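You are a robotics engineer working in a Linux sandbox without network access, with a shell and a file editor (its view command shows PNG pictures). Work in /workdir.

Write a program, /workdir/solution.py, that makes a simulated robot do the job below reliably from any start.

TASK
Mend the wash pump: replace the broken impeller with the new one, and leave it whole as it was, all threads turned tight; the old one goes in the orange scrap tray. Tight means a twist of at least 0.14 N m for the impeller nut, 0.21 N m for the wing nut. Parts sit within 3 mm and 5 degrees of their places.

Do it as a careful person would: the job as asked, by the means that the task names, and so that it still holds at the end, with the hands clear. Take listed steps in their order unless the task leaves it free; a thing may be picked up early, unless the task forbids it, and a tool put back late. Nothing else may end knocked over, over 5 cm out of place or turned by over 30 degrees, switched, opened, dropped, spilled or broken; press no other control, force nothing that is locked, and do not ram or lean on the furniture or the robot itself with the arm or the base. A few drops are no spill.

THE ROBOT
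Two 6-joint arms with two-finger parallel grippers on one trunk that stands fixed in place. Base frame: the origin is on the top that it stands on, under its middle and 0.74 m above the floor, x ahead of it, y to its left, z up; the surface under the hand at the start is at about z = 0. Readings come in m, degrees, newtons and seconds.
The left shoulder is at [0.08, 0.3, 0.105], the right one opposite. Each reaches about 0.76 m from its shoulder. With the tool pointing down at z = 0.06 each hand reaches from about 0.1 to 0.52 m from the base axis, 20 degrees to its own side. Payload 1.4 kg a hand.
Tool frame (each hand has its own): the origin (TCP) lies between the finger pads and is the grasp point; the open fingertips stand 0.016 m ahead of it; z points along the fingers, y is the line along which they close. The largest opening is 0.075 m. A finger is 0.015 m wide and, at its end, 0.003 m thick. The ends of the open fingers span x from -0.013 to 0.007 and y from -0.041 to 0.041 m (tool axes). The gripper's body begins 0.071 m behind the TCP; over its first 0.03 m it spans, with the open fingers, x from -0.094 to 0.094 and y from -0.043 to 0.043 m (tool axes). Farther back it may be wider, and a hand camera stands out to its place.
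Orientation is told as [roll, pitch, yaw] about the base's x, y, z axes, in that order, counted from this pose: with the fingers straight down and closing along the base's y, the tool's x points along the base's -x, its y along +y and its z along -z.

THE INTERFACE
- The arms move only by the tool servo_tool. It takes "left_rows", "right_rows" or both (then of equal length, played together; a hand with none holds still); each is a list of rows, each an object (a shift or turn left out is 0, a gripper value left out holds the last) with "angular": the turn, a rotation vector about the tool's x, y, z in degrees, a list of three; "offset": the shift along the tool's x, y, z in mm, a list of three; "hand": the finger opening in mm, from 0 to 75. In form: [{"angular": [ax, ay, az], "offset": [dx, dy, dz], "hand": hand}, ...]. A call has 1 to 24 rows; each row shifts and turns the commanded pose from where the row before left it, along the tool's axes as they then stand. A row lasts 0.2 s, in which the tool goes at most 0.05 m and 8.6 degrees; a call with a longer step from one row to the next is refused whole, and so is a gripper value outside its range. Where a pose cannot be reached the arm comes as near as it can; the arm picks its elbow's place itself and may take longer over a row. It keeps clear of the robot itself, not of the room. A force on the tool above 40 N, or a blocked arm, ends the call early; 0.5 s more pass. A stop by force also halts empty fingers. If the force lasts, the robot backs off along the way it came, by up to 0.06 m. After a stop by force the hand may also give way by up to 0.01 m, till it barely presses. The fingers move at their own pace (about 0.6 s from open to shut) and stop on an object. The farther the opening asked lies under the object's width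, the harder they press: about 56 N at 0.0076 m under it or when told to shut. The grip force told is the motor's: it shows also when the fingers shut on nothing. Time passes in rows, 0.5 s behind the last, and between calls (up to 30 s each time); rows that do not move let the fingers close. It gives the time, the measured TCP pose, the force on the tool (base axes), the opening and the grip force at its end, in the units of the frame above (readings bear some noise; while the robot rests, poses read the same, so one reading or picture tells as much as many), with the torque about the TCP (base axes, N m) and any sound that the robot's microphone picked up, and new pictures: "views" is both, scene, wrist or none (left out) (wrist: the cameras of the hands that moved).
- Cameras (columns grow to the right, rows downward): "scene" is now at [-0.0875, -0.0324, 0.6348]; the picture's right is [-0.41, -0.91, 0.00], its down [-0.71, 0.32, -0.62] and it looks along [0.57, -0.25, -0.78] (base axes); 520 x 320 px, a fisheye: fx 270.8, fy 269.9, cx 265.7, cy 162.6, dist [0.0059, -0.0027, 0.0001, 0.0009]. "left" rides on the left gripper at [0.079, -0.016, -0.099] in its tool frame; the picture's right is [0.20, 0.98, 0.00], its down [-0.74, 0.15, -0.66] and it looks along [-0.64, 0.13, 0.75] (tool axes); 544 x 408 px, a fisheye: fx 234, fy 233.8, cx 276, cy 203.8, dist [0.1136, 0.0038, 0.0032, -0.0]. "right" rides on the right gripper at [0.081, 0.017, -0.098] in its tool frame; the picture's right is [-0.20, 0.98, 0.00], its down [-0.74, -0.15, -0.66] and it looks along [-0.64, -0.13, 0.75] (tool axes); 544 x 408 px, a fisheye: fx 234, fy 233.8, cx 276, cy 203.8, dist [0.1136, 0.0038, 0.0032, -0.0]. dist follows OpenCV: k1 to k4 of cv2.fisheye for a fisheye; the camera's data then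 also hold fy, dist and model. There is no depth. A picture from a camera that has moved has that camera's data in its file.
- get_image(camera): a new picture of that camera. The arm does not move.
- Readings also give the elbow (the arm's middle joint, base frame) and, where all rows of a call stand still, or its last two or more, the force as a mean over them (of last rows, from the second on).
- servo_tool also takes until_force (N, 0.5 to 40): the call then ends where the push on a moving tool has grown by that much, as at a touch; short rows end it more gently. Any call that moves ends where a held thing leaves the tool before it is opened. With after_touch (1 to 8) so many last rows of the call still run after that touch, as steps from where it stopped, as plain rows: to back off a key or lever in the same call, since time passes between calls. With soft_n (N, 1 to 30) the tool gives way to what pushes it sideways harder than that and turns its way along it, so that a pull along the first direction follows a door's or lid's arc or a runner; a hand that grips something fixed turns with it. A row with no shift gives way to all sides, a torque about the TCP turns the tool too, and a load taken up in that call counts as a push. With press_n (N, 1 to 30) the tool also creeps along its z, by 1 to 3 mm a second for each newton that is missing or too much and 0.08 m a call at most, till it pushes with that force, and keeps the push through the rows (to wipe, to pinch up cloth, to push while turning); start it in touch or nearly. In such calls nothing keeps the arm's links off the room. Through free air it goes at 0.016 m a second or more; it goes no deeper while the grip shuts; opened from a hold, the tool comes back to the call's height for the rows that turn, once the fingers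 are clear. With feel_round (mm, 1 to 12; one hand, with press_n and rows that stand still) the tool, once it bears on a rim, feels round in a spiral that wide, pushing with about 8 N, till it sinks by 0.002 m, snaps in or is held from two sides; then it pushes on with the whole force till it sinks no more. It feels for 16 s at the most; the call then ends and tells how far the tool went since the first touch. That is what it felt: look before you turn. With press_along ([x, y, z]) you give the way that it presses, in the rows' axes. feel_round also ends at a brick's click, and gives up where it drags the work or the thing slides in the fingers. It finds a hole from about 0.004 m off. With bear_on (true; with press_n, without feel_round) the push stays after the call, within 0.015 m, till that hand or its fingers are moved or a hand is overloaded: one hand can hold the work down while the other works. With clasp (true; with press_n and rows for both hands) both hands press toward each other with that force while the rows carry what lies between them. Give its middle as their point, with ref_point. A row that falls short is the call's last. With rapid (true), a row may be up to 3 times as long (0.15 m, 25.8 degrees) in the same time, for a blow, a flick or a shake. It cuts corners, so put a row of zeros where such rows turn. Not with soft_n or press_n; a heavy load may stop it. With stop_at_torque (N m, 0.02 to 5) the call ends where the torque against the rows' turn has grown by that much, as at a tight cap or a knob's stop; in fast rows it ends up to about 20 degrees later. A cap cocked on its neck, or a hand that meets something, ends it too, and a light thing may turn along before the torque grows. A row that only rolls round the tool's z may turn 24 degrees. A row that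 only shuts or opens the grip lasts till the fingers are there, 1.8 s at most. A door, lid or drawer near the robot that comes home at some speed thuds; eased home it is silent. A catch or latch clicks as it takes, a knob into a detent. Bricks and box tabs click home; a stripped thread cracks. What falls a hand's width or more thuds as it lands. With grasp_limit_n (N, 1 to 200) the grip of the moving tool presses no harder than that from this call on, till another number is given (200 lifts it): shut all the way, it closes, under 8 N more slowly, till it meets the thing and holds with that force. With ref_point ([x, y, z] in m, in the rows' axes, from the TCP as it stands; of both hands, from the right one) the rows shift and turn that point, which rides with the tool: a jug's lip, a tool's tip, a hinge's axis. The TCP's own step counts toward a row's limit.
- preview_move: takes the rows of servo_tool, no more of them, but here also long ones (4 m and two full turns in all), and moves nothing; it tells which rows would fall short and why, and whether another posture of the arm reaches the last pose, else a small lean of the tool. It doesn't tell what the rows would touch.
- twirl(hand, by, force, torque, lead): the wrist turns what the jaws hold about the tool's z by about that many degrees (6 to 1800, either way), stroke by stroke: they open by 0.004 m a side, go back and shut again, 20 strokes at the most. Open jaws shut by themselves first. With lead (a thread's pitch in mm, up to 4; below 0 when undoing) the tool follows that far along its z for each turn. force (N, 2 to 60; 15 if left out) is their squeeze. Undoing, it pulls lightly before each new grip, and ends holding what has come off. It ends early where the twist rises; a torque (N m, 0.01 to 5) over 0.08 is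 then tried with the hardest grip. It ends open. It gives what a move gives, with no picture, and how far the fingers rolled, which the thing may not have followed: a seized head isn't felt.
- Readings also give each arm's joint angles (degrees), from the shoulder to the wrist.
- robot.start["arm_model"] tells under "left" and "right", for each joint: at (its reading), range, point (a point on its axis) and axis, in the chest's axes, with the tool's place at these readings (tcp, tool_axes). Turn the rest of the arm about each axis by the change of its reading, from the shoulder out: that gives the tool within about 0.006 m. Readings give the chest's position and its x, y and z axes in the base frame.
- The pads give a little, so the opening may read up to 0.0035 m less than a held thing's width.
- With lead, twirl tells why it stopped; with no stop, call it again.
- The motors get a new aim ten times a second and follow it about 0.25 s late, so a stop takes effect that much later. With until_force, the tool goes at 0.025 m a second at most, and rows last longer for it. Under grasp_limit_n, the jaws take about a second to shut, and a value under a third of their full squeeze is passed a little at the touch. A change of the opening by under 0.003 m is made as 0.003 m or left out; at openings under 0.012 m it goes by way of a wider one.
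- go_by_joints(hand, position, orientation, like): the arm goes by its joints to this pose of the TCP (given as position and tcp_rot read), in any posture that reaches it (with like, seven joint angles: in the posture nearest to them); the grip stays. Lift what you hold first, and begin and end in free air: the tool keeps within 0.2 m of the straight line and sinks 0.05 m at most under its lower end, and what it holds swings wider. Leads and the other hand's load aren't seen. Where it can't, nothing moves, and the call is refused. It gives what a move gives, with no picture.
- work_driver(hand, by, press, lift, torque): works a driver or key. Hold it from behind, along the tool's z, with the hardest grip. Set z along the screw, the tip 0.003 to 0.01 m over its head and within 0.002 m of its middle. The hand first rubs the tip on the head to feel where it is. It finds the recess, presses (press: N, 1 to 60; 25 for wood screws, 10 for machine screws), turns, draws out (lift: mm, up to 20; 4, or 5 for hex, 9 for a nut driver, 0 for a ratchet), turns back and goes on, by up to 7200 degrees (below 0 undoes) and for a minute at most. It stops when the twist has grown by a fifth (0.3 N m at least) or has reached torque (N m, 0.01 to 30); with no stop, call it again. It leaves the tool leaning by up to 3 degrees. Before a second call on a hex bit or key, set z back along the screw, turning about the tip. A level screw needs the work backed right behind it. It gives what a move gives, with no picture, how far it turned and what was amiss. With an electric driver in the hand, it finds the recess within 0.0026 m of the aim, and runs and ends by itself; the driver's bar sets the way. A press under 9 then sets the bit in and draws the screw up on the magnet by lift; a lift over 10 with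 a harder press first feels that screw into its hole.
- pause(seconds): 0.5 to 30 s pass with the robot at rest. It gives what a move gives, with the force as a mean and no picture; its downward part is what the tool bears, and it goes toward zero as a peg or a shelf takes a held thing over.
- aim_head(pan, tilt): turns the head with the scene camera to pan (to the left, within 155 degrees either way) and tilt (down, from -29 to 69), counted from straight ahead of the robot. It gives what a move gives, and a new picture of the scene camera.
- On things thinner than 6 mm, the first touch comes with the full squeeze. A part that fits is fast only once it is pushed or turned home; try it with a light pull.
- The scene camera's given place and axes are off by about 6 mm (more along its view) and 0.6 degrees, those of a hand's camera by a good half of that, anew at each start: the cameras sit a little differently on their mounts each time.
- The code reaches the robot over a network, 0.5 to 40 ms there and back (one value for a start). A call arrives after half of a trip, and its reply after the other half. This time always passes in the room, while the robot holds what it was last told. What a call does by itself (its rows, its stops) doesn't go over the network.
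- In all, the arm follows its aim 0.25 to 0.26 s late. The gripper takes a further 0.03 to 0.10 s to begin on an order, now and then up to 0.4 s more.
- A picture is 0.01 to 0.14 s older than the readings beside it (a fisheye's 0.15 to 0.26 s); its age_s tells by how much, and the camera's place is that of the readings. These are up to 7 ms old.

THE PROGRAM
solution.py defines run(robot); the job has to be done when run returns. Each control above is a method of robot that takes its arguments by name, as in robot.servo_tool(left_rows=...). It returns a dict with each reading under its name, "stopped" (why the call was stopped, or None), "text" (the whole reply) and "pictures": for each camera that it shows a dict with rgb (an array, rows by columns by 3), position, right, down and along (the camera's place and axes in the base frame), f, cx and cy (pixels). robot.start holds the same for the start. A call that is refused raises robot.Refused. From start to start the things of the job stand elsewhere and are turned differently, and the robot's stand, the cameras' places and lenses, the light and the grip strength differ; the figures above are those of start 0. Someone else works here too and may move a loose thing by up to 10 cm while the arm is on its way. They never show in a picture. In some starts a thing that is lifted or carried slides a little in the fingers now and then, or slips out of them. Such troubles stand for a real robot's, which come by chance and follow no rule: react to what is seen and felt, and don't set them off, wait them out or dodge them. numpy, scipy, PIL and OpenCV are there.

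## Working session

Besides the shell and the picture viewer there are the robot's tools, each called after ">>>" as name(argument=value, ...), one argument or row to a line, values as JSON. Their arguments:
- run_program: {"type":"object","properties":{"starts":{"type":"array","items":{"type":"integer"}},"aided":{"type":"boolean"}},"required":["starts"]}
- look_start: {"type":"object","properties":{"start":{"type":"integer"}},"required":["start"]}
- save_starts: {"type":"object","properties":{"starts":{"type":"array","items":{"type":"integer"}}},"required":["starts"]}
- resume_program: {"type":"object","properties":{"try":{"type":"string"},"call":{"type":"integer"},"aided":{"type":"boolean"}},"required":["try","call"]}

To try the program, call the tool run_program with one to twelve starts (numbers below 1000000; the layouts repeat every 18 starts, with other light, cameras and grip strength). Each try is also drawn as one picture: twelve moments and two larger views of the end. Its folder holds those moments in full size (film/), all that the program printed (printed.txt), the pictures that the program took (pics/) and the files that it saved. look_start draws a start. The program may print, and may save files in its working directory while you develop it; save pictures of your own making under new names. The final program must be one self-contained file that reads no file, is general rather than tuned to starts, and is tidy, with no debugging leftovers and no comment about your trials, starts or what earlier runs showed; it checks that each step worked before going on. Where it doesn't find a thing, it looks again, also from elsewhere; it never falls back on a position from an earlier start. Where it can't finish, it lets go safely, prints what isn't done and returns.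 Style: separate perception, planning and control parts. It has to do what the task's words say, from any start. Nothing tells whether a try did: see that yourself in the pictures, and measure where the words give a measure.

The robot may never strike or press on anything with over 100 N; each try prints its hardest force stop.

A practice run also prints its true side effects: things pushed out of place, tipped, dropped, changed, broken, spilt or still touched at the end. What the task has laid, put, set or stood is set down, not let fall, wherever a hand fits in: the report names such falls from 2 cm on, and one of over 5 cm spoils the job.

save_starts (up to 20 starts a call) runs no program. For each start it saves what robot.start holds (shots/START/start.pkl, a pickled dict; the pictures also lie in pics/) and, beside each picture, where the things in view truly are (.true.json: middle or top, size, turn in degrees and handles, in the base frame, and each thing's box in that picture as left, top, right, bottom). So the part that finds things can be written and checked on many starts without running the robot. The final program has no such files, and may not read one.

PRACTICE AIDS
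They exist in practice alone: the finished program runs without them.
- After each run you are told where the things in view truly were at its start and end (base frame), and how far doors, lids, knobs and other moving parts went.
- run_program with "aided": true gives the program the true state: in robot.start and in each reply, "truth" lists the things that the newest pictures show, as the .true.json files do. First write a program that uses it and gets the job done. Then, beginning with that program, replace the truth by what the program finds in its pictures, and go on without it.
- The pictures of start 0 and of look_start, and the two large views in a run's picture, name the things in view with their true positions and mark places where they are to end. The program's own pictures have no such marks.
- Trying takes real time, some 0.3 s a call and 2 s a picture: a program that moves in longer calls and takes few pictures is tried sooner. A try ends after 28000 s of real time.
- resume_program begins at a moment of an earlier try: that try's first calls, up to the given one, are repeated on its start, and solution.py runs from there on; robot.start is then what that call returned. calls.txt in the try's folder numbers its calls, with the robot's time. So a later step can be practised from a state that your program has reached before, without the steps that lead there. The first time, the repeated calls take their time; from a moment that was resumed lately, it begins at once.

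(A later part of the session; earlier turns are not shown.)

```bash
cd /workdir && cat src/h_hand.py src/i_lookout.py src/j_nuts.py
```

```text
# ======================================================================================
# Control: the head, and one arm with its gripper and camera. Poses are true ones, not readings.
# ======================================================================================

class Trouble(Exception):
    """A step did not work out."""


class Head:
    def __init__(self, robot, belief):
        self.robot, self.neck = robot, Frame(belief)
        self.camera = Frame(belief, self.neck, np.eye(4), (5, 5, 9, 0.6, 0.6, 0.6))

    def look(self, pan):
        picture = self.robot.aim_head(pan=pan, tilt=62 - abs(pan) / 7)['pictures']['scene']
        self.neck.put(None, camera_pose(picture), (1, 1, 1, 0.1, 0.1, 0.1))
        return View(picture, self.camera, Shape())


class Hand:
    """The aim is the reading that the arm should come to; the command is the aim plus a trim against friction."""

    MOST_ROWS = 24
    MOST_TRIM = np.array([6, 6, 6, 1.5, 1.5, 1.5])

    def __init__(self, robot, side, belief):
        start = robot.start
        chest = pose(np.array(start['chest position']) * 1000, squared(np.array(start['chest axes'], float).T))
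        self.robot, self.side = robot, side
        self.chain = Chain(start['arm_model'][side], chest)
        self.tool = ToolFrame(belief, self.chain, 1 if side == 'right' else -1)
        self.note(start)
        self.aim = self.command = self.reading
        self.trim = np.zeros(6)
        self.mount = inverse(self.reading) @ camera_pose(start['pictures'][side])
        self.camera = Frame(belief, self.tool, self.mount, (3, 3, 4.5, 0.4, 0.4, 0.4))
        self.load = None
        self.still, self.retired, self.adrift = True, False, False

    def note(self, reply):
        def value(name):
            return np.array(reply[f'{self.side}_{name}'], float)

        axes = Rotation.from_euler('xyz', value('tcp_rot'), degrees=True).as_matrix() @ TOOL_DOWN
        self.reading = pose(value('position') * 1000, axes)
        self.force = value('mean force' if f'{self.side}_mean force' in reply else 'wrist_force')
        self.torque, self.opening, self.squeeze = value('wrist_torque'), value('opening') * 1000, value('grasp_force')
        self.joint_angles = value('joint angles').tolist()
        self.tool.read(self.reading)

    @property
    def place(self):
        return self.tool.place

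    @property
    def aimed(self):
        """The true pose that the arm was last sent to."""
        return self.tool.place_at(self.chain.solve(self.aim, self.tool.angles))

    @property
    def miss(self):
        """The shift and the turn, in the base's axes, that friction has left between the reading and the aim."""
        return np.r_[self.aim[:3, 3] - self.reading[:3, 3], turn_vector(self.aim[:3, :3] @ self.reading[:3, :3].T)]

    @property
    def points(self):
        """Points all over the gripper and its load, in the tool's frame."""
        points = gripper_points(5 * int(np.ceil(self.opening / 5)), self.tool.camera_side)
        return np.vstack([points, carry(self.load.T, part_points(self.load.kind))]) if self.load else points

    def holds(self, kind):
        return self.squeeze > 5 and abs(self.opening - kind.width) < 2.5

    def play(self, rows, **options):
        """Sends rows; tells whether they all ran."""
        for first in range(0, len(rows), self.MOST_ROWS):
            reply = self.robot.servo_tool(**{f'{self.side}_rows': rows[first:first + self.MOST_ROWS]}, **options)
            self.note(reply)
            stopped = reply['stopped'] or 'out of reach' in reply['text']
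            self.still = not stopped and len(rows) > 1 and not rows[-1] and not rows[-2]
            if stopped:
                self.aim = self.command = self.reading
                self.trim, self.adrift = np.zeros(6), True
            if self.load and ('left the tool' in (reply['stopped'] or '') or not self.holds(self.load.kind)):
                part, self.load = self.load, None
                part.put(None, part.place, np.ones(6))
                part.lost = True
                raise Trouble(f'the {part.kind.name} has slipped out of the fingers')
            if stopped:
                return False
        return True

    def rows_along(self, readings, pace, swing):
        rows = []
        for aim in readings:
            start, goal = self.command, pose(aim[:3, 3] + self.trim[:3], turn(self.trim[3:]) @ aim[:3, :3])
            distance, angle = gap(start, goal)
            count = max(1, int(np.ceil(distance / pace - 1e-6)), int(np.ceil(angle / swing - 1e-6)))
            for number in range(count):
                following = between(start, goal, (number + 1) / count)
                step = step_of(inverse(self.command) @ following)
                rows.append({'offset': step[:3].tolist(), 'angular': step[3:].tolist()})
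                self.aim, self.command = aim, following
        return rows

    def rows_through(self, poses, pace=30.0, swing=8.0):
        """Rows that lead through true poses, leaning a little where the wrist is at its limit."""
        poses = [within_reach(self.tool, T, 0.3, 6) for T in poses]
        if any(T is None for T in poses):
            raise Trouble(f'the {self.side} arm cannot reach there')
        return self.rows_along([self.chain.forward(self.tool.angles_for(T))[0] for T in poses], pace, swing)

    def make_up(self, shares):
        """Adds shares of the miss to the trim, which the next rows bring in."""
        self.trim = np.clip(self.trim + self.miss * shares, -self.MOST_TRIM, self.MOST_TRIM)

    def move(self, T, pace=30.0, trim=False, **options):
        """Goes straight to a pose; with trim it also makes up for its sideways miss so far."""
        if trim:
            self.make_up((0.8, 0.8, 0, 0.8, 0.8, 0.8))
        start = self.aimed
        distance, angle = gap(start, T)
        count = int(np.ceil(max(distance / 30, angle / 7, 0.01)))
        rows = self.rows_through([between(start, T, (n + 1) / count) for n in range(count)], pace, 7.5)
        return self.play(rows + [{}, {}], **options)

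    def swing(self, waypoints, opening=None):
        """Goes through joint angles, each leg straight in the joints."""
        readings, start = [], self.chain.solve(self.aim, self.tool.angles)
        self.trim = np.zeros(6)
        if self.adrift:
            self.anchor()
        for goal in waypoints:
            distance, angle = gap(self.chain.forward(start)[0], self.chain.forward(goal)[0])
            count = int(np.ceil(max(distance / 27, angle / 7.3, np.abs(goal - start).max() / 9, 0.01)))
            readings += [self.chain.forward(start + (goal - start) * (n + 1) / count)[0] for n in range(count)]
            start = goal
        rows = self.rows_along(readings, 40.0, 8.5)
        if opening is not None:
            rows[len(rows) // 2]['hand'] = float(opening)
        return self.play(rows + [{}, {}])

    def anchor(self):
        """A stop leaves the robot's command only roughly known; this tells it the aim outright."""
        orientation = Rotation.from_matrix(self.aim[:3, :3] @ TOOL_DOWN).as_euler('xyz', degrees=True)
        self.note(self.robot.go_by_joints(hand=self.side, position=(self.aim[:3, 3] / 1000).tolist(),
                                          orientation=orientation.tolist(), like=self.joint_angles))
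        self.command, self.adrift = self.aim, False

    def settle(self, tolerance=0.6, tries=2):
        """Makes up for what friction leaves between the aim and the reading."""
        for _ in range(tries):
            if np.linalg.norm(self.miss[:3]) < tolerance and np.linalg.norm(self.miss[3:]) < tolerance:
                break
            self.make_up(1)
            self.play(self.rows_along([self.aim], 10, 7.5) + [{}, {}])

    def grip(self, opening):
        self.play([{'hand': float(opening)}, {}, {}])

    def look(self):
        if not self.still:
            self.play([{}, {}])
        picture = self.robot.get_image(camera=self.side)['pictures'][self.side]
        self.reading = camera_pose(picture) @ inverse(self.mount)
        self.tool.read(self.reading)
        return View(picture, self.camera, Shape().add(gripper_screen(round(float(self.opening))), inverse(self.camera.T)))


class Arms:
    """Both arms. One works at a time, while the other waits to the side."""

    WAITING_HEIGHT = 185.0

    def __init__(self, robot, world):
        self.hands = [Hand(robot, side, world.belief) for side in ('left', 'right')]
        self.planner = Planner(world, [hand.tool for hand in self.hands])

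    def hand_of(self, tool):
        return next(hand for hand in self.hands if hand.tool is tool)

    def travel(self, hand, T, opening=None):
        """Brings a hand to a pose, leaning as it must, by a clear way."""
        for other in self.hands:
            if other is not hand:
                self.retire(other)
        hand.retired = False
        self.go(hand, T, opening)

    def go(self, hand, T, opening=None):
        goal, points = within_reach(hand.tool, T), hand.points
        if opening is not None:
            points = np.vstack([points, gripper_points(int(opening), hand.tool.camera_side)])
        waypoints = None if goal is None else self.planner.route(hand.tool, hand.aimed, goal, points)
        if waypoints is None:
            raise Trouble(f'there is no clear way for the {hand.side} arm')
        if not hand.swing(waypoints, opening):
            raise Trouble(f'the {hand.side} arm was stopped on its way')

    def retire(self, hand):
        if not hand.retired:
            outward = -55 * hand.tool.camera_side
            self.go(hand, down(hand.chain.points[0] * (1, 1, 0) + 260 * direction(outward) + self.WAITING_HEIGHT * UP, outward))
            hand.retired = True

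    def rise(self, hand, height):
        """Straight up, for as long as nothing holds the hand back; tells whether it got there."""
        goal = within_reach(hand.tool, raised(hand.aimed, height), 1.0)
        return goal is not None and hand.move(goal, 20 if hand.load is None else 8)


# ======================================================================================
# Control: where the cameras are taken to learn about the arms and to find things
# ======================================================================================

class Lookout:
    PUMP_OUTLOOKS = ((20, 190, 0), (10, 175, -80), (20, 165, 0), (10, 175, 80), (40, 185, 30))

    def __init__(self, robot, world, arms):
        self.world, self.arms, self.head = world, arms, Head(robot, world.belief)
        self.middle = np.array([(NEAR_LIMIT + FAR_LIMIT) / 2, 0, 0])

    def survey(self):
        """Takes the arms out of the head's view, finds the things and maps the bare board."""
        world = self.world
        for hand in self.arms.hands:
            self.arms.retire(hand)
        for pan in (0, -35, 35):
            view = self.head.look(pan)
            for thing in (world.pump, world.tray, world.new):
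                if thing.lost:
                    world.search(view, thing, self.middle, 620)
            world.map_board(view, ~world.bare)
            if not any(thing.lost for thing in world.things):
                break
        if world.pump.lost:
            self.find(world.pump)

    def calibrate(self):
        """Learns how each hand's camera and joints are off, and how the wing nuts are turned."""
        world, scores = self.world, 0
        for hand in self.arms.hands:
            self.learn_camera(hand)
            for short, height, twist in self.PUMP_OUTLOOKS:
                self.hover(hand, world.pump.position, height, twist, short)
                view = self.spot(hand, world.pump)
                scores = scores + np.array([world.turn_scores(view, nut) for nut in world.nuts])
        for nut, row in zip(world.nuts, scores):
            nut.displace(upright(0, 0, 0, 5 * np.argmax(row)))

    def learn_camera(self, hand):
        found = 0
        for bearing in (0, 25, -25):
            place = hand.chain.points[0] * (1, 1, 0) + 240 * direction(bearing) + 180 * UP
            self.arms.travel(hand, down(place, bearing), 45)
            for opening in (45, 15, 75):
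                hand.grip(opening)
                found += self.world.see_fingers(hand.look(), hand.tool, hand.opening)
            if found >= 3:
                break
        if not found:
            raise Trouble(f'the {hand.side} camera does not show the fingers')
        about_fingertips = spread((0.1, 0.1, 0.1, 0.5, 0.5, 0.5), inverse(hand.camera.T))
        self.world.belief.loosen(hand.camera.slot, about_fingertips)

    def hover(self, hand, point, height, twist=0.0, short=0.0):
        """Holds a hand's camera over a point."""
        bearing = hand.chain.bearing(point)
        reach = max(flat_distance(point, hand.chain.points[0]) - short, 170)
        place = hand.chain.points[0] * (1, 1, 0) + reach * direction(bearing) + height * UP
        self.arms.travel(hand, down(place, bearing + twist), None if hand.load else 75)

    def spot(self, hand, thing):
        """Looks where a thing should be, and round there if it has been moved."""
        view = hand.look()
        if self.world.see(view, thing) or self.world.search(view, thing, thing.position, 135):
            return view
        thing.lost = True
        raise Trouble(f'the {thing.kind.name} is not where it was')

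    def look_round(self, thing, point, twists=(0, -70, 70)):
        """Looks for a thing near a point with a hand's camera; tells whether it was found."""
        world, point = self.world, np.array(point)
        hands = [self.arms.hand_of(tool) for tool in self.arms.planner.nearest_tools(point)]
        near_pump = not world.pump.lost and thing is not world.pump and flat_distance(point, world.pump.position) < 150
        height = 190 if near_pump or thing.kind.radius > 50 else 130
        for twist in twists:
            try:
                self.hover(hands[0], point, height, twist, 10)
            except Trouble:
                continue
            view = hands[0].look()
            if near_pump and world.see(view, world.pump) and thing.seat is not None and world.search_pump(view, thing):
                return True
            if world.search(view, thing, point, 180):
                return True
        return False

    def find(self, thing):
        """Looks for a lost thing where it was last, then with the head, then all over the table."""
        if np.any(thing.position) and self.look_round(thing, thing.position):
            return
        if thing.kind.radius > 20:
            for pan in (0, -35, 35):
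                for hand in self.arms.hands:
                    self.arms.retire(hand)
                if self.world.search(self.head.look(pan), thing, self.middle, 620):
                    thing.lost = True
                    if self.look_round(thing, thing.position):
                        return
        points = [(x, y, 0) for x in (190, 350) for y in range(-450, 451, 180)]
        for point in sorted(points, key=lambda point: flat_distance(point, thing.position)):
            if self.look_round(thing, point, (0,)):
                return
        raise Trouble(f'the {thing.kind.name} cannot be found')


# ======================================================================================
# Control: turning a nut on the pump
# ======================================================================================

class Spanner:
    """Works a nut half a turn at a time. A twist is the tool's yaw from straight away from its arm."""

    LIGHT = 3.0           # how far under the nut's width the fingers are sent for spinning it
    SNUG = 0.09           # the torque that tells that the nut has come down on its seat
    EXTRA = 0.12          # asked beyond the nut's torque, since the reading includes the wrist's friction

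    def __init__(self, world, hand, nut, hold, way):
        self.world, self.hand, self.nut, self.way = world, hand, nut, way
        self.ahead = hand.chain.bearing(nut.position)
        self.usual_hold = self.hold = hold

    @property
    def twist(self):
        return wrap(tool_yaw(self.hand.aimed) - self.ahead)

    def early(self, twist):
        """Of the twists that are half a turn apart, the one that leaves room for a stroke."""
        return wrap(twist + 16 * self.way, 180) - 16 * self.way

    @property
    def first_twist(self):
        """Where the fingers take hold: for a wing nut, so that they bear on its wings."""
        if self.nut.kind.period:
            return self.early(yaw_of(self.nut.place) + self.way * WING_LAG - self.ahead)
        return -90.0 * self.way

    def pose_at(self, twist, lift=0.0):
        place = self.nut.place
        return raised(place @ upright(0, 0, 0, self.ahead + twist - tool_yaw(place @ self.hold)) @ self.hold, lift)

    def rows_to(self, twist, step, lift=0.0, lead=0.0):
        start = self.twist
        shares = np.linspace(0, 1, max(1, int(np.ceil(abs(twist - start) / step - 0.05))) + 1)[1:]
        poses = [self.pose_at(start + share * (twist - start), lift + share * lead) for share in shares]
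        self.hand.trim *= (0, 0, 1, 0, 0, 0)
        return self.hand.rows_through(poses, 40.0, 25.5)

    def turn_to(self, twist, step, hard=False, press=0.0, **options):
        """Shuts on the nut and turns it, following its thread; tells whether it went all the way."""
        hand, nut, start = self.hand, self.nut, self.twist
        height = np.clip(nut.unwound, 0, THREAD)
        lead = np.clip(nut.unwound + (twist - start) / 360, 0, THREAD) - height
        shut = [] if hand.squeeze > (35 if hard else 5) else [{'hand': 0.0 if hard else nut.kind.width - self.LIGHT}]
        done = hand.play(shut + self.rows_to(twist, step, -press, lead) + [{}], rapid=True, **options)
        nut.unwound += (self.twist - start) / 360
        nut.displace(upright(0, 0, np.clip(nut.unwound, 0, THREAD) - height, self.twist - start))
        return done

    def go_back(self, twist, look=False):
        """Opens and turns the hand alone, for a new stroke."""
        hand, self.hold = self.hand, self.usual_hold
        rows = [{'hand': float(self.nut.kind.gape)}] + self.rows_to(twist, 22.5) + [{}] * (1 + look)
        if not hand.play(rows, rapid=True):
            raise Trouble(f'the fingers have caught on the {self.nut.kind.name}')
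        hand.make_up((0, 0, 0.4, 0, 0, 0))
        self.world.pump.loosen((0.15, 0.15, 0, 0, 0, 0.1))
        if look:
            self.world.see(hand.look(), self.world.pump)
            hand.move(self.pose_at(twist), trim=True)

    def take_hold(self):
        """Shuts on the nut; where its wings are in the way, tries again a little further round."""
        hand, nut = self.hand, self.nut
        for _ in range(6):
            hand.grip(nut.kind.width - self.LIGHT)
            if hand.holds(nut.kind):
                if nut.kind.period:
                    astray = tool_yaw(hand.aimed) - self.way * WING_LAG - yaw_of(nut.place)
                    nut.displace(upright(0, 0, 0, wrap(astray, 180)))
                return
            if hand.opening < nut.kind.width:
                break
            self.go_back(self.early(self.twist - 30 * self.way))
        hand.grip(nut.kind.gape)
        nut.lost = True
        raise Trouble(f'the fingers do not get hold of the {nut.kind.name}')

    def take_hold_anew(self):
        self.go_back(self.early(self.twist - 30 * self.way))
        self.take_hold()

    def undo(self):
        """Turns the nut off its thread and lifts it off the pin."""
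        hand, nut = self.hand, self.nut
        self.take_hold()
        for stroke in range(24):
            seized = nut.unwound < 0.2 or nut.askew
            self.turn_to(90, 11.25 if seized and stroke == 0 else 22.5, hard=seized)
            if not hand.holds(nut.kind):
                self.take_hold_anew()
                continue
            if nut.unwound > THREAD + 0.25:
                hand.grip(nut.kind.width - 4.5)
                low = hand.place[2, 3]
                if hand.move(self.pose_at(90, nut.kind.entry - THREAD + 4), 1.5, until_force=9):
                    nut.displace(upright(0, 0, hand.place[2, 3] - low))
                    return
                hand.move(self.pose_at(90))
            self.go_back(-90, look=stroke % 4 == 0)
        raise Trouble(f'the {nut.kind.name} does not come off')

    def do_up(self):
        """Turns the nut, which the hand holds on its thread or on the start of it, down to its seat and tight."""
        hand, nut = self.hand, self.nut
        for stroke in range(40):
            starting, ending = nut.unwound > THREAD - 1.4, nut.unwound < 0.7
            step = 11.25 if starting or ending else 22.5
            stopped = not self.turn_to(-90, step, press=1.0 * starting, stop_at_torque=self.SNUG)
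            if not hand.holds(nut.kind):
                self.take_hold_anew()
            elif stopped and self.tighten():
                return
            elif nut.unwound < -2.2:
                break
            elif self.twist < -72:
                self.go_back(self.twist + 180, look=stroke % 4 == 1)
        nut.unwound, nut.askew = THREAD - 2, True
        raise Trouble(f'the {nut.kind.name} has not found its thread')

    def felt_torque(self, count):
        """The torque against doing the nut up, as a mean of some readings."""
        readings = [self.hand.torque[2]]
        for _ in range(count - 1):
            self.hand.play([{}])
            readings.append(self.hand.torque[2])
        return np.mean(readings)

    def tighten(self):
        """Turns the nut by small steps with the hardest grip till it is tight; tells False if it still runs free."""
        nut, target = self.nut, self.nut.kind.tight + self.EXTRA
        torque, free, strained = 0.0, 0.0, 0.0
        while torque < target and free < 30 and strained < 75:
            if self.twist < -100:
                self.go_back(self.twist + 180, look=True)
            step = np.clip(100 * (target - torque) + 1.5, 2.5, 10)
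            self.turn_to(self.twist - step, 5, hard=True)
            torque = self.felt_torque(2 if self.hand.torque[2] < target - 0.08 else 4)
            free, strained = (free + step, strained) if torque < 1.3 * self.SNUG else (0, strained + step)
            if nut.unwound > 2.5 and torque > 2 * self.SNUG:
                nut.askew = True
                raise Trouble(f'the {nut.kind.name} has gone on askew')
        if free >= 30:
            return False
        nut.displace(upright(0, 0, -np.clip(nut.unwound, 0, THREAD)))
        nut.unwound = 0.0
        if torque < target - self.EXTRA / 2:
            raise Trouble(f'the {nut.kind.name} does not get tight')
        return True
```

```bash
cd /workdir && cat src/k_mechanic.py src/l_job.py; cat dev/spy.py; cat dev/tc.sh dev/tr.sh
```

```text
# ======================================================================================
# Control: taking parts, setting them down and fitting them
# ======================================================================================

class Mechanic:
    def __init__(self, world, arms, lookout):
        self.world, self.arms, self.lookout, self.planner = world, arms, lookout, arms.planner

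    def reach_for(self, part, destination, way=1):
        """Brings a hand over a part and makes sure of the part's place; gives the hand and its hold."""
        world = self.world
        seated = part.parent is world.pump
        for _ in range(4):
            plan = self.planner.grasp(part, destination) or self.planner.grasp(part, self.planner.on_board)
            if plan is None:
                raise Trouble(f'neither hand can take the {part.kind.name} and bring it on')
            hand, hold, planned = self.arms.hand_of(plan[0]), plan[1], part.place
            if seated and part.kind.tight:
                spanner = Spanner(world, hand, part, hold, way)
                hold = inverse(planned) @ spanner.pose_at(spanner.first_twist)
            self.arms.travel(hand, raised(planned @ hold, part.kind.height - part.kind.tips + 20), part.kind.gape)
            self.lookout.spot(hand, world.pump if seated else part)
            self.square_up(part, planned)
            distance, angle = gap(planned, part.place)
            if distance < 8 and angle < 8:
                return hand, hold
        raise Trouble(f'the {part.kind.name} does not stay in its place')

    @staticmethod
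    def square_up(part, planned):
        """Of the turns in which a part looks the same, keeps the one nearest to the planned one."""
        turned_by = yaw_of(inverse(planned) @ part.place)
        part.displace(upright(0, 0, 0, (wrap(turned_by, part.kind.period) if part.kind.period else 0) - turned_by))

    def close_in(self, hand, part, hold):
        """Lowers the open fingers round a part."""
        mark = self.world.pump if part.parent is self.world.pump else part
        if not hand.move(raised(part.place @ hold, 3), 8, until_force=15):
            raise Trouble(f'the fingers have met something beside the {part.kind.name}')
        self.world.see(hand.look(), mark)
        hand.move(part.place @ hold, 3, trim=True)
        hand.settle()

    def pick(self, part, destination):
        """Takes a part off the pump or the table; gives the hand that holds it."""
        world, kind = self.world, part.kind
        hand, hold = self.reach_for(part, destination)
        self.close_in(hand, part, hold)
        seated = part.parent is world.pump
        if seated and kind.tight:
            part.landmark = False
            Spanner(world, hand, part, hold, 1).undo()
            lift = 0
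        else:
            hand.grip(kind.width - 4.5)
            lift = kind.entry + 4 if seated else 10
        if not hand.holds(kind):
            part.lost = True
            raise Trouble(f'the fingers have missed the {kind.name}')
        start = hand.aimed
        part.take(hand.tool)
        hand.load = part
        if seated:
            world.pump.loosen((0.3, 0.3, 0, 0, 0, 0.2))
        if lift and not self.draw_up(hand, raised(start, lift)):
            raise Trouble(f'the {kind.name} is stuck')
        self.arms.rise(hand, 15)
        world.see(hand.look(), part)
        return hand

    @staticmethod
    def draw_up(hand, T):
        """Lifts a held part to a pose without pulling the pump along; tells whether it came."""
        return any(hand.move(T, 4, until_force=8 if hand.load.kind.tight else 15) for _ in range(4))

    def let_go(self, hand, opening):
        hand.load = None
        hand.grip(opening)

    def lower_until_borne(self, hand, at):
        """Lowers a part in steps until something bears it; gives the height at which that happened."""
        hand.move(at(5), 10)
        free = hand.force[2]
        for height in (1, -2, -4.5, -7, -9.5, -12):
            if not hand.move(at(height), 2, until_force=8) or hand.force[2] - free > 4 and height < 0:
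                break
        return (inverse(at(0)) @ hand.place)[:3, 3] @ at(0)[2, :3]

    def set_down(self, hand, part, place, opening):
        def at(height):
            return raised(place @ inverse(part.T), height)

        if self.lower_until_borne(hand, at) > 5:
            raise Trouble(f'something is in the way of the {part.kind.name}')
        self.let_go(hand, opening)
        part.stand()
        self.arms.rise(hand, part.kind.height - part.kind.tips + 22)
        self.lookout.spot(hand, part)

    def park(self, hand, part, place):
        world = self.world
        self.arms.travel(hand, raised(place @ inverse(part.T), 35))
        view = hand.look()
        world.see(view, part)
        world.map_board(view, np.hypot(*(world.cells - place[:3, 3])[:, :2].T) < part.kind.radius + 25)
        if not self.planner.has_room(part, place, self.planner.obstacles(part), 5):
            raise Trouble(f'the place for the {part.kind.name} is not free')
        self.set_down(hand, part, place, part.kind.gape)

    def scrap(self, hand, part, place):
        world = self.world
        for _ in range(4):
            self.arms.travel(hand, raised(place @ inverse(part.T), 50))
            world.see(self.lookout.spot(hand, world.tray), part)
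            planned, place = place, self.planner.in_tray(hand.tool, part, inverse(part.T))
            if place is None:
                raise Trouble('the tray is out of reach')
            if flat_distance(planned[:3, 3], place[:3, 3]) < 8:
                self.set_down(hand, part, shifted(planned, place[:3, 3] - planned[:3, 3]), part.kind.width + 12)
                if not world.is_scrapped():
                    raise Trouble(f'the {part.kind.name} is not in the tray')
                return
        raise Trouble('the tray does not stay in its place')

    def slide_on(self, hand, part, place):
        """Lowers a part over its guides as far as it should go."""
        world, kind = self.world, part.kind
        on_pump, rest = inverse(world.pump.place) @ place, THREAD if kind.tight else 0.0

        def at(height):
            return world.pump.place @ raised(on_pump, height) @ inverse(part.T)

        def take_aim():
            view = hand.look()
            return all([world.see(view, world.pump), world.see(view, part)])

        self.arms.travel(hand, at(max(kind.entry, STUD_TOP - on_pump[2, 3]) + 12))
        view = self.lookout.spot(hand, world.pump)
        world.see(view, part)
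        self.arms.go(hand, at(kind.entry + 8))
        for attempt in range(4):
            take_aim()
            for height in (5, 3.5, 2.2, 1.5, 1.0):
                hand.move(at(kind.entry + height), 2, trim=True)
                if height < 3 and np.hypot(*world.off_seat(part)[:2, 3]) < 0.45:
                    break
            if hand.move(at(kind.entry - 3), 1.5, trim=True, until_force=9):
                hand.move(at(rest - 3), 1.5 if kind.tight else 3, until_force=9 if kind.tight else 12)
            hand.tool.strain()
            world.pump.loosen((0.3, 0.3, 0, 0, 0, 0.2))
            take_aim()
            hand.tool.strain()
            if world.off_seat(part)[2, 3] < rest + (2.5 if kind.tight else 2):
                return
            if not self.draw_up(hand, at(kind.entry + 7)):
                if kind.tight:
                    return
                raise Trouble(f'the {kind.name} is stuck')
        raise Trouble(f'the {kind.name} does not go on')

    def fit(self, hand, part, place):
        world, kind = self.world, part.kind
        self.slide_on(hand, part, place)
        hold, off = inverse(part.T), world.off_seat(part)
        hand.load = None
        if kind.tight:
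            part.put(world.pump, part.seat @ upright(0, 0, THREAD, yaw_of(off)), (0.1, 0.1, 0.1, 0.1, 0.1, 3))
            part.unwound = THREAD
            usual = self.planner.spinning_hold(hand.tool, part)
            spanner = Spanner(world, hand, part, hold if usual is None else usual, -1)
            spanner.hold = hold
            spanner.do_up()
        else:
            part.put(world.pump, part.seat @ upright(*off[:2, 3], 0, yaw_of(off)), (0.7, 0.7, 0.7, 0.7, 0.7, 0.7))
        self.leave(hand, part)

    def fasten(self, nut):
        """Goes on with a nut that is on its thread already."""
        hand, hold = self.reach_for(nut, self.planner.on_pump, -1)
        self.close_in(hand, nut, hold)
        spanner = Spanner(self.world, hand, nut, hold, -1)
        spanner.take_hold()
        spanner.do_up()
        self.leave(hand, nut)

    def leave(self, hand, part):
        """Lets go of a part on the pump and checks that it sits right."""
        world, kind = self.world, part.kind
        hand.grip(kind.gape)
        self.arms.rise(hand, kind.height - kind.tips + 20)
        view = self.lookout.spot(hand, world.pump)
        if kind.tight:
            part.loosen((0, 0, 2, 0, 0, 4))
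        if not world.see(view, part) and not kind.tight:
            part.lost = True
            raise Trouble(f'the {kind.name} has not stayed on the pump')
        off = world.off_seat(part)
        if np.linalg.norm(off[:3, 3]) > 2.5 or tilt_of(off) > 3.5:
            part.unwound, part.askew = np.clip(off[2, 3], 0, THREAD), True
            raise Trouble(f'the {kind.name} does not sit right')
        if kind.tight:
            part.put(world.pump, part.seat @ upright(0, 0, 0, yaw_of(off)), (0.1, 0.1, 0.1, 0.1, 0.1, 3))
        part.landmark = kind is HOUSING

    def back_off(self):
        """After a trouble: lets go of what is not carried, and gets clear of the work."""
        for hand in self.arms.hands:
            if not hand.retired:
                try:
                    if hand.load is None and hand.opening < 70:
                        hand.grip(min(75, max(hand.opening + 16, 42)))
                    self.arms.rise(hand, min(50, max(0, self.arms.WAITING_HEIGHT - hand.place[2, 3])))
                except Trouble as trouble:
                    print(f'Also, {trouble}.')


# ======================================================================================
# The job
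# ======================================================================================

class Job:
    ATTEMPTS = 6

    def __init__(self, robot):
        self.robot, self.world = robot, World()
        self.arms = Arms(robot, self.world)
        self.lookout = Lookout(robot, self.world, self.arms)
        self.mechanic = Mechanic(self.world, self.arms, self.lookout)
        self.done = 0

    def steps(self):
        world = self.world
        steps = [('find the pump', self.lookout.survey), ('learn how the hands are off', self.lookout.calibrate)]
        steps += [(f'take off the {part.kind.name}', partial(self.take_off, part))
                  for part in world.nuts + [world.housing, world.ring, world.cap]]
        steps += [('put the old impeller in the tray', self.scrap)]
        steps += [(f'fit the {part.kind.name}', partial(self.fit, part))
                  for part in [world.new, world.cap, world.ring, world.housing] + world.nuts[::-1]]
        return steps + [('take the hands away', self.withdraw)]

    def locate(self, *things):
        for thing in (self.world.pump,) + things:
            if thing.lost:
                self.lookout.find(thing)

    def bring(self, part, destination, deliver):
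        """Takes a part from wherever it is and delivers it; a hold that will not do is changed on the board."""
        planner = self.arms.planner
        for _ in range(3):
            hand = self.arms.hand_of(part.parent) if part.held else self.mechanic.pick(part, destination)
            place = destination(hand.tool, part, inverse(part.T))
            if place is not None:
                return deliver(hand, part, place)
            place = planner.on_board(hand.tool, part, inverse(part.T))
            if place is None:
                break
            self.mechanic.park(hand, part, place)
        raise Trouble(f'the {part.kind.name} cannot be brought to its place')

    def take_off(self, part):
        self.locate(part)
        if part.parent is not None or flat_distance(part.position, self.world.pump.position) < 130:
            self.bring(part, self.arms.planner.on_board, self.mechanic.park)

    def scrap(self):
        self.locate(self.world.tray, self.world.old)
        if not self.world.is_scrapped():
            self.bring(self.world.old, self.arms.planner.in_tray, self.mechanic.scrap)

    def fit(self, part):
        self.locate(part)
        if part.kind.tight and part.parent is self.world.pump and not part.askew:
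            self.mechanic.fasten(part)
        else:
            self.bring(part, self.arms.planner.on_pump, self.mechanic.fit)

    def withdraw(self):
        for hand in self.arms.hands:
            self.arms.retire(hand)

    def attempt(self, name, action):
        """Tries a step until it works; tells whether it did."""
        for _ in range(self.ATTEMPTS):
            try:
                action()
                return True
            except (Trouble, self.robot.Refused) as trouble:
                print(f'Trying to {name}: {trouble}.')
                self.mechanic.back_off()
        return False

    def give_up(self):
        """Sets down what a hand still holds and takes the hands away."""
        for hand in self.arms.hands:
            if hand.load:
                self.attempt(f'set down the {hand.load.kind.name}', partial(self.take_off, hand.load))
        self.attempt('take the hands away', self.withdraw)

    def run(self):
        steps = self.steps()
        while self.done < len(steps) and self.attempt(*steps[self.done]):
            self.done += 1
        if self.done == len(steps):
            print('The pump is mended.')
        else:
            self.give_up()
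            print('Not done: ' + '; '.join(name for name, _ in steps[self.done:]) + '.')


def run(robot):
    Job(robot).run()


# ---------------------------------------------------------------- dev wrapper
import io, os, pickle, time, traceback
cv2.setNumThreads(1)
np.set_printoptions(precision=2, suppress=True, linewidth=220)
RESUME = None      # (try, call)
STOP_AFTER = 99    # step
TIME_CAP = 1550
Job.ATTEMPTS = 4
TRACE = None
SPY = None
JOB = None
NAMES = {'motor': 'wash pump motor', 'scrap tray': 'orange scrap tray', 'housing': 'pump housing',
         'old impeller': 'broken impeller'}


def say(*a):
    if TRACE:
        TRACE.write(' '.join(str(x) for x in a) + '\n'); TRACE.flush()


def _shared():
    return {k: v for k, v in globals().items() if isinstance(v, (type, Kind)) and getattr(v, '__module__', '') == Kind.__module__}


def freeze(job):
    by_id = {id(v): k for k, v in _shared().items()}
    by_id[id(job.robot)] = '#robot'; by_id[id(job.world.cells)] = '#cells'
    class P(pickle.Pickler):
        def persistent_id(s, o): return by_id.get(id(o))
    f = io.BytesIO(); P(f, 4).dump(job)
    return f.getvalue()


def thaw(data, robot):
    class U(pickle.Unpickler):
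        def persistent_load(s, k):
            return robot if k == '#robot' else World().cells if k == '#cells' else globals()[k]
    return U(io.BytesIO(data)).load()


class Spy:
    def __init__(s, robot, n=0):
        s.robot, s.start, s.Refused, s.n, s.truth, s.t = robot, robot.start, robot.Refused, n, [], 0
        s.log = open('log.pkl', 'wb'); s.snaps = open('snaps.pkl', 'wb')
        s.note('start', {}, s.start)

    def note(s, name, kw, r):
        if r.get('truth'): s.truth = r['truth']
        s.t = r.get('t', s.t)
        slim = {k: v for k, v in r.items() if k not in ('pictures', 'text')}
        slim['pictures'] = {c: {k: v for k, v in p.items() if k != 'rgb'} for c, p in r.get('pictures', {}).items()}
        pickle.dump(dict(n=s.n, name=name, kw=kw, r=slim), s.log); s.log.flush()
        for l in r.get('text', '').split('\n'):
            if l and not l.startswith(('t:', 'left_', 'right_', 'chest', 'head pan', 'left joints', 'right joints', 'taken', 'stops so far')):
                say('   !', s.n, l[:160])

    def __getattr__(s, name):
        def g(**kw):
            try:
                r = getattr(s.robot, name)(**kw)
            except s.Refused as e:
                say('   ! refused', name, e); raise
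            s.n += 1; s.note(name, kw, r)
            if s.t > TIME_CAP: raise SystemExit
            return r
        return g

    def snap(s, tag):
        pickle.dump((s.n, tag, freeze(JOB)), s.snaps); s.snaps.flush()

    def true(s, thing):
        name = NAMES.get(thing.kind.name, thing.kind.name)
        ts = [t for t in s.truth if t['name'] == name]
        if not ts: return ''
        t = min(ts, key=lambda t: flat_distance(np.array(t['centre']) * 1000, thing.position))
        p = np.r_[np.array(t['centre'][:2]), t['foot_top_z'][0]] * 1000
        motor = [m for m in s.truth if m['name'] == 'wash pump motor']
        text = f"| true {p} yaw {t['yaw']} tilt {t.get('tilt')}"
        if motor and thing.seat is not None and flat_distance(thing.position, JOB.world.pump.position) < 90:
            m = motor[0]; M = upright(*np.array(m['centre'][:2]) * 1000, m['foot_top_z'][0] * 1000, m['yaw'] + 90)
            text += f" offseat {carry(inverse(M @ thing.seat), p)}"
        return text


def wrap_method(cls, name):
    def deco(fn):
        old = getattr(cls, name)
        setattr(cls, name, lambda self, *a, **k: fn(old, self, *a, **k))
    return deco


@wrap_method(Hand, 'play')
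def _play(old, h, rows, **options):
    try:
        return old(h, rows, **options)
    finally:
        T, R, e = h.place, h.reading[:3, :3], h.miss
        cmd = [round(r['hand'], 1) for r in rows if 'hand' in r]
        say(f"#{SPY.n} [{SPY.t:.0f}] {h.side[0]} {len(rows)}r {cmd or ''}{options or ''} p{T[:3, 3].round(1)} yaw {tool_yaw(T):.1f} lean {tilt_of(T @ pose((0, 0, 0), TOOL_DOWN)):.1f}"
            f" lag{e[:3].round(1)}{e[3:].round(1)}{f' trim{h.trim.round(1)}' if h.trim.any() else ''} F{h.force.round(1)} T{h.torque} o {h.opening:.1f} g {h.squeeze:.0f} q4 {h.tool.angles[3]:.0f}")


@wrap_method(Hand, 'look')
def _look(old, h):
    v = old(h); SPY.snap('look ' + h.side); return v


@wrap_method(Head, 'look')
def _hlook(old, h, pan):
    v = old(h, pan); SPY.snap('look scene'); return v


FITS = []


@wrap_method(Fitter, 'best')
def _best(old, f, *a):
    fit = old(f, *a); FITS.append((f, fit)); del FITS[:-4]; return fit


@wrap_method(World, 'see')
def _see(old, w, view, thing):
    del FITS[:]
    t0 = time.process_time(); ok = old(w, view, thing)
    text = ' / '.join(f"{fit.support:.2f} n{fit.count} d{step_of(inverse(f.guess) @ fit.T).round(1)}" for f, fit in FITS)
    if FITS: text += f" col {w.colour_share(view, thing.kind, FITS[0][1].T, FITS[0][0].screen):.2f} sd{np.sqrt(np.diag(FITS[0][0].covariance)).round(1)}"
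    say(f"   see@{SPY.n} {thing.kind.name} {'ok' if ok else 'NO'} {text} {time.process_time() - t0:.1f}s")
    off = f" offseat {w.off_seat(thing)[:3, 3]}" if thing.seat is not None and flat_distance(thing.position, w.pump.position) < 90 else ''
    held = f" inhand {carry(thing.T, thing.kind.tips * UP).round(1)}" if thing.held else ''
    say(f"        at {thing.position.round(1)} yaw {yaw_of(thing.place):.1f} tilt {tilt_of(thing.place):.1f}{off}{held}", SPY.true(thing))
    return ok


@wrap_method(World, 'see_fingers')
def _fingers(old, w, view, tool, opening):
    ok = old(w, view, tool, opening); f, fit = FITS[-1]
    say(f"   fingers@{SPY.n} {'ok' if ok else 'NO'} {fit.support:.2f} n{fit.count} d{step_of(inverse(f.guess) @ fit.T).round(1)}")
    return ok


@wrap_method(World, 'search')
def _search(old, w, view, thing, *a):
    t0 = time.process_time(); ok = old(w, view, thing, *a)
    say(f"   search@{SPY.n} {thing.kind.name} {'ok' if ok else 'NO'} {a} at {thing.position.round(1)} yaw {yaw_of(thing.place):.1f} tilt {tilt_of(thing.place):.1f} {time.process_time() - t0:.1f}s", SPY.true(thing) if ok else '')
    return ok


@wrap_method(Planner, 'grasp')
def _grasp(old, p, part, destination):
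    t0 = time.process_time(); plan = old(p, part, destination)
    say(f"   plan {part.kind.name} -> {destination.__name__}:", plan and f"{'right' if plan[0].camera_side > 0 else 'left'} yaw {tool_yaw(part.place @ plan[1]):.0f} pitch {-np.degrees(np.arcsin(plan[1][2, 0])):.0f}", f"{time.process_time() - t0:.1f}s")
    return plan


@wrap_method(Spanner, 'turn_to')
def _turn(old, s, *a, **k):
    done = old(s, *a, **k)
    say(f"        twist {s.twist:.1f} unwound {s.nut.unwound:.3f}", '' if done else 'STOPPED', SPY.true(s.nut))
    return done


@wrap_method(Spanner, 'felt_torque')
def _felt(old, s, *a):
    t = old(s, *a); m = [m for m in SPY.truth if m['name'] == 'wash pump motor']
    say(f"   felt {t:.3f} twist {s.twist:.1f} pump {m and m[0]['yaw']}", SPY.true(s.nut)); return t


@wrap_method(Mechanic, 'back_off')
def _back(old, m):
    say('!!!!!! TROUBLE', traceback.format_exc().strip().split('\n')[-1]); return old(m)


@wrap_method(Job, 'attempt')
def _attempt(old, job, name, action):
    if job.done > STOP_AFTER: raise SystemExit
    say(f'====== step {job.done} {name} at call {SPY.n} t {SPY.t:.0f} cpu {time.process_time():.0f}'); SPY.snap('step')
    return old(job, name, action)


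def load_snap(run, call, tag=None):
    f, found = open(f'/workdir/runs/{run}/snaps.pkl', 'rb'), None
    while True:
        try: n, t, data = pickle.load(f)
        except EOFError: return found
        if n == call and (tag is None or t.startswith(tag)): found = data
        if n > call: return found


def run(robot):
    global TRACE, SPY, JOB
    TRACE = open('trace.txt', 'w'); SPY = Spy(robot, RESUME[1] if RESUME else 0)
    JOB = thaw(load_snap(*RESUME, 'step'), SPY) if RESUME else Job(SPY)
    for h in JOB.arms.hands:
        if not hasattr(h, 'trim'): h.trim, h.command, h.adrift, h.joint_angles = np.zeros(6), h.aim, True, list(robot.start[h.side + '_joint angles'])
    for t in JOB.world.things: t.__dict__.setdefault('askew', False)
    try:
        JOB.run()
    except SystemExit:
        print('stopped on purpose')
    except Exception:
        say(traceback.format_exc()); print(traceback.format_exc())
    say(f'====== end t {SPY.t:.0f} calls {SPY.n} cpu {time.process_time():.0f}')
    print(f't {SPY.t:.0f} calls {SPY.n} cpu {time.process_time():.0f}')
#!/bin/bash
# tc.sh run from_call to_call [width]: a compact trace
awk -v a=$2 -v b=$3 '/^#[0-9]+ /{n=substr($1,2)+0} n>=a&&n<=b' /workdir/runs/$1/trace.txt | grep -v "stopped in row" | sed -E "s/  +/ /g; s/\[ /[/g; s/ \]/]/g; s/\. / /g; s/\.\]/]/g; s/-0([] ])/0\1/g; s/'rapid': True,? ?//; s/'//g; s/\{\}//; s/stop_at_torque/ST/; s/until_force/UF/; s/ col 1.00//; s/ sd\[.*//; s/ \[[0-9]+\] / /; s/ q4 [0-9]+//; s/(lag\[[^]]*\])\[[^]]*\]/\1/; s/ \/ ([0-9.]+) n[0-9]+ d\[[^]]*\]/ \/\1/" | awk '/^ (at|twist) /{printf "%s",$0; next} {printf "\n%s",$0} END{print ""}' | cut -c1-${4:-260}
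#!/bin/bash
# tr.sh run from_step to_step [width]
awk "/====== step $2 /{p=1} /====== step $3 /{p=0} p" /workdir/runs/$1/trace.txt | sed 's/  */ /g; s/\[ /[/g; s/ \]/]/g; s/\. / /g; s/\.\]/]/g; s/-0 /0 /g' | cut -c1-${4:-230}
```

```bash
cd /workdir && dev/tc.sh 014_start32 1 60 230 | grep -v "^ see\|^ fingers" | head -70
```

```text
#1 l 17r p[207.7 512.4 187.1] yaw 54.9 lean 4.9 lag[0.9 -0.3 -2.1] F[0.7 1.4 0.2] T[-0.02 0.02 -0.01] o 75.0 g 0
#2 r 17r p[213.9 -520.7 182.6] yaw -54.7 lean 7.9 lag[-5.3 8.2 2.4] F[-0.1 -0.2 -1.2] T[-0.13 -0.13 0.01] o 75.0 g 0
 search@3 motor ok (array([285., 0., 0]), 620) at [253.2 -5.4 8] yaw 0.1 tilt 0.0 4.7s 
 search@3 scrap tray ok (array([285., 0., 0]), 620) at [241.7 -316.9 7.6] yaw 0.0 tilt 2.3 2.8s | true [250 -310 8] yaw -90.0 tilt 0
 search@3 new impeller ok (array([285., 0., 0]), 620) at [108.3 -101.2 8.1] yaw 0.1 tilt 6.5 1.0s | true [113 -94 -2] yaw 128.0 tilt 12
====== step 1 learn how the hands are off at call 3 t 9 cpu 10
#4 l 11r [45.0] p[299.8 298.4 179.9] yaw 0.3 lean 3.6 lag[-0.4 1.4 0.1] F[-0.1 -0.4 -0.7] T[0.03 0 0.02] o 45.0 g 0
#5 l 3r [45.0] p[299.8 298.4 179.9] yaw 0.3 lean 3.6 lag[-0.4 1.4 0.1] F[-0.2 0 -0.9] T[0 0.03 -0.03] o 45.0 g 0
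#7 l 3r [15.0] p[299.5 298.4 179.7] yaw 0.2 lean 3.5 lag[-0.1 1.4 0.3] F[0.4 0.2 0.2] T[0.01 -0.04 0] o 15.0 g 0
#9 l 3r [75.0] p[299.5 298.9 179.7] yaw 0.3 lean 3.5 lag[-0.1 0.9 0.3] F[0.2 -0.1 -0.3] T[0.01 0.01 0] o 75.0 g 0
#11 l 14r [75.0] p[241 12.8 191.2] yaw -57.6 lean 10.0 lag[1.3 -2.1 -1.3] F[-1.4 1.5 -1] T[-0.01 0.03 0.01] o 75.0 g 0
#13 l 13r [75.0] p[254 4.5 173.5] yaw -136.5 lean 3.6 lag[-0.5 -1.2 1.5] F[0.9 -1.8 0.8] T[0.06 0.01 0.01] o 75.0 g 0
#15 l 13r [75.0] p[246.8 15.5 165.9] yaw -56.7 lean 3.7 lag[0.1 0.7 -0.8] F[-1.8 2.3 -1.8] T[-0.02 0.01 -0.03] o 75.0 g 0
#17 l 13r [75.0] p[256.1 8.9 175.2] yaw 23.7 lean 3.6 lag[-1.2 0.6 -0.2] F[0.8 -1.4 0] T[-0.03 -0.04 -0.02] o 75.0 g 0
#19 l 10r [75.0] p[239.3 36.5 184.7] yaw -25.6 lean 5.9 lag[-1 -0.9 0.3] F[0.7 -0.5 0.4] T[0.01 -0.01 0.02] o 75.0 g 0
#21 l 21r p[208 513.7 184.4] yaw 55.2 lean 4.3 lag[1.1 -1.7 0.3] F[0.4 1.5 0.7] T[0.01 0.01 0.01] o 75.0 g 0
#22 r 11r [45.0] p[311.6 -296.8 177.6] yaw -0.6 lean 6.3 lag[-12.2 -3.4 2.4] F[1.9 -0.2 0.4] T[-0.01 -0.2 -0.03] o 45.0 g 0
#23 r 3r [45.0] p[311.6 -296.8 177.6] yaw -0.6 lean 6.3 lag[-12.2 -3.4 2.4] F[1.9 0 0.3] T[0 -0.2 -0.02] o 45.0 g 0
#25 r 3r [15.0] p[310.5 -297.3 177.3] yaw -0.4 lean 6.2 lag[-11.1 -2.9 2.7] F[0.9 0.2 -0.9] T[0 -0.18 -0.02] o 15.0 g 0
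#27 r 3r [75.0] p[310.5 -297 177.2] yaw -0.2 lean 6.2 lag[-11.1 -3.2 2.8] F[1 0 -0.3] T[0.02 -0.16 -0.02] o 75.0 g 0
#29 r 14r [75.0] p[259.7 -1.3 190.3] yaw 56.1 lean 14.0 lag[-11.4 -15.6 -0.4] F[-1.7 -1.1 -2.4] T[0.25 -0.18 -0.05] o 75.0 g 0
#31 r 15r [75.0] p[260.2 1.6 174.4] yaw -23.0 lean 1.9 lag[-5.6 -6.6 -0.7] F[1.1 2.5 0.9] T[0.12 -0.1 0.04] o 75.0 g 0
#33 r 13r [75.0] p[252.9 -7.6 163.6] yaw 56.2 lean 1.6 lag[-3.1 -7 0.3] F[-0.6 -1.7 -1.3] T[0.13 -0.03 -0.04] o 75.0 g 0
#35 r 13r [75.0] p[258 0.8 174.1] yaw -223.8 lean 1.5 lag[-3.2 -7.2 0] F[0.6 1.6 0] T[0.06 -0.03 0] o 75.0 g 0
#37 r 9r [75.0] p[245 -17.7 182.9] yaw 86.8 lean 3.6 lag[-7.1 -14.7 -0.5] F[-0.2 -0.9 -1.8] T[0.22 -0.1 0.02] o 75.0 g 0
====== step 2 take off the wing nut at call 38 t 75 cpu 18
 plan wing nut -> on_board: right yaw 73 pitch 0 0.1s
#39 r 7r [42.0] p[332.1 23.8 167.1] yaw -251.7 lean 7.8 lag[-11.6 -22.2 -5.5] F[-0.7 -1.5 -2.1] T[0.39 -0.21 0.02] o 42.0 g 0
#41 r 8r {UF: 15} p[320 2.8 131.8] yaw -251.3 lean 0.2 lag[-0.1 -0.1 0.8] F[-0.1 -0.2 -0.6] T[-0.02 0 0.01] o 42.0 g 0
#43 r 3r p[320.2 2.9 130.8] yaw -251.1 lean 0.2 lag[0.6 0.1 -1.1] trim[-0.5 -0.2 0 0 0.1 0.1] F[-1.5 -2.2 -0.8] T[0.02 0.02 -0.03] o 42.0 g 0
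#44 r 3r p[322.1 2.4 126.7] yaw -251.4 lean 0.0 lag[-1.4 0.7 3] trim[0.1 -0.1 -1.1 0.2 0.1 0] F[1.5 3.5 1.2] T[0.01 -0.01 0.03] o 42.0 g 0
#45 r 3r p[321.2 3.7 129.6] yaw -251.1 lean 0.4 lag[-0.4 -0.6 -0.2] trim[-1.3 0.6 1.9 0.2 0.1 0.3] F[0.7 1.5 0] T[0.04 -0.03 -0.02] o 42.0 g 0
#46 r 3r [10.4] p[320 3.5 129.7] yaw -250.9 lean 0.4 lag[0.9 -0.4 0.2] trim[-1.3 0.6 1.9 0.2 0.1 0.3] F[-0.8 -2.4 -0.2] T[0.07 -0.26 0.06] o 13.3 g 24
#47 r 5r [0.0] p[321.2 2.3 129.7] yaw -221.5 lean 0.5 lag[-0.1 0.7 0.8] trim[0 0 1.9 0 0 0] F[-1.8 -3.9 -6.1] T[0.18 -0.34 -0.02] o 12.9 g 51 twist 90.0 unwound 0.085 | true [320 0 110] yaw -62.0 tilt 0 offseat [0 0 0]
#48 r 11r [42.0] p[340.4 1.9 129.7] yaw -40.4 lean 5.3 lag[-19.6 1.1 -2.4] trim[0 0 1.9 0 0 0] F[5.8 -4.2 0.5] T[0.11 -0.02 0.2] o 41.8 g 0
#50 r 3r p[316.4 5.6 129.7] yaw -40.2 lean 1.2 lag[3.5 -1.6 0.3] trim[-6 0.6 0.9 0.9 1.5 0.4] F[0.2 -0.3 -0.9] T[-0.02 -0.06 0.01] o 42.0 g 0
#51 r 10r [0.0] p[332.3 12.1 132.1] yaw -220.3 lean 3.3 lag[-12.8 -7.3 -4.2] trim[0 0 0.9 0 0 0] F[7.5 3.4 0.6] T[-0.15 0.27 -0.02] o 13.1 g 51 twist 90.1 unwound 0.585 | true [333 10 112] yaw 120.0 tilt 1 offseat [-1.76 -0.06 2]
#52 r 10r [42.0] p[323.7 12.8 130.4] yaw -40.2 lean 1.8 lag[-3.5 -9 -1.5] trim[0 0 0.9 0 0 0] F[1.8 4.3 0.9] T[0.05 -0.01 0.05] o 42.4 g 1
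#53 r 10r [10.4] p[343.6 10.3 133.7] yaw -220.6 lean 6.1 lag[-23 -5.3 -6.2] trim[0 0 0.3 0 0 0] F[10.3 2 -0.2] T[0 -0.02 -0.1] o 12.9 g 23 twist 90.0 unwound 1.085 | true [339 13 113] yaw -61.0 tilt 1 offseat [-0.77 0.83 3]
#54 r 10r [42.0] p[329.3 17.1 131.5] yaw -40.3 lean 3.8 lag[-9 -13.2 -3.7] trim[0 0 0.3 0 0 0] F[2.9 4.6 0.4] T[0.06 -0.02 0.09] o 42.2 g 0
#55 r 10r [10.4] p[344.2 20.1 132.7] yaw -220.6 lean 6.7 lag[-23.6 -15.1 -6.1] trim[0 0 -1.1 0 0 0] F[9 4.3 -0.1] T[0.13 0.05 -0.14] o 28.1 g 51 twist 90.0 unwound 1.585 | true [340 23 113] yaw 72.0 tilt 1 offseat [-0.97 0.13 3]
#56 r 4r [42.0] p[337.1 7.2 132.8] yaw -249.4 lean 4.4 lag[-16.8 -2.8 -4.1] trim[0 0 -1.1 0 0 0] F[3.7 -3.2 -2.1] T[0.04 -0.06 0.02] o 41.8 g 0
#57 r 3r [10.4] p[334.4 7.2 132.9] yaw -249.9 lean 3.6 lag[-14.1 -2.9 -3.7] trim[0 0 -2.8 0 0 0] F[1.9 -2.8 -0.5] T[0.02 -0.09 -0.01] o 11.0 g 2
#58 r 3r [42.0] p[336 7.5 133.2] yaw -250.2 lean 4.4 lag[-15.7 -3.2 -4.5] trim[0 0 -2.8 0 0 0] F[4.8 1.5 5.2] T[-0.04 0.16 -0.08] o 41.6 g 0
!!!!!! TROUBLE <run_path>.Trouble: the fingers do not get hold of the wing nut
#59 r 3r [57.6] p[342.6 11 134.6] yaw -249.8 lean 6.1 lag[-22.2 -6.4 -7.1] trim[0 0 -2.8 0 0 0] F[6.2 1.6 5.4] T[-0.08 0.2 -0.08] o 56.8 g 0
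#60 r 6r p[335.6 27.9 178.6] yaw -250.6 lean 9.8 lag[-15.6 -24.1 -2.3] trim[0 0 -2.8 0 0 0] F[-0.1 -0.2 -1.4] T[0.4 -0.28 0.02] o 57.6 g 0
```

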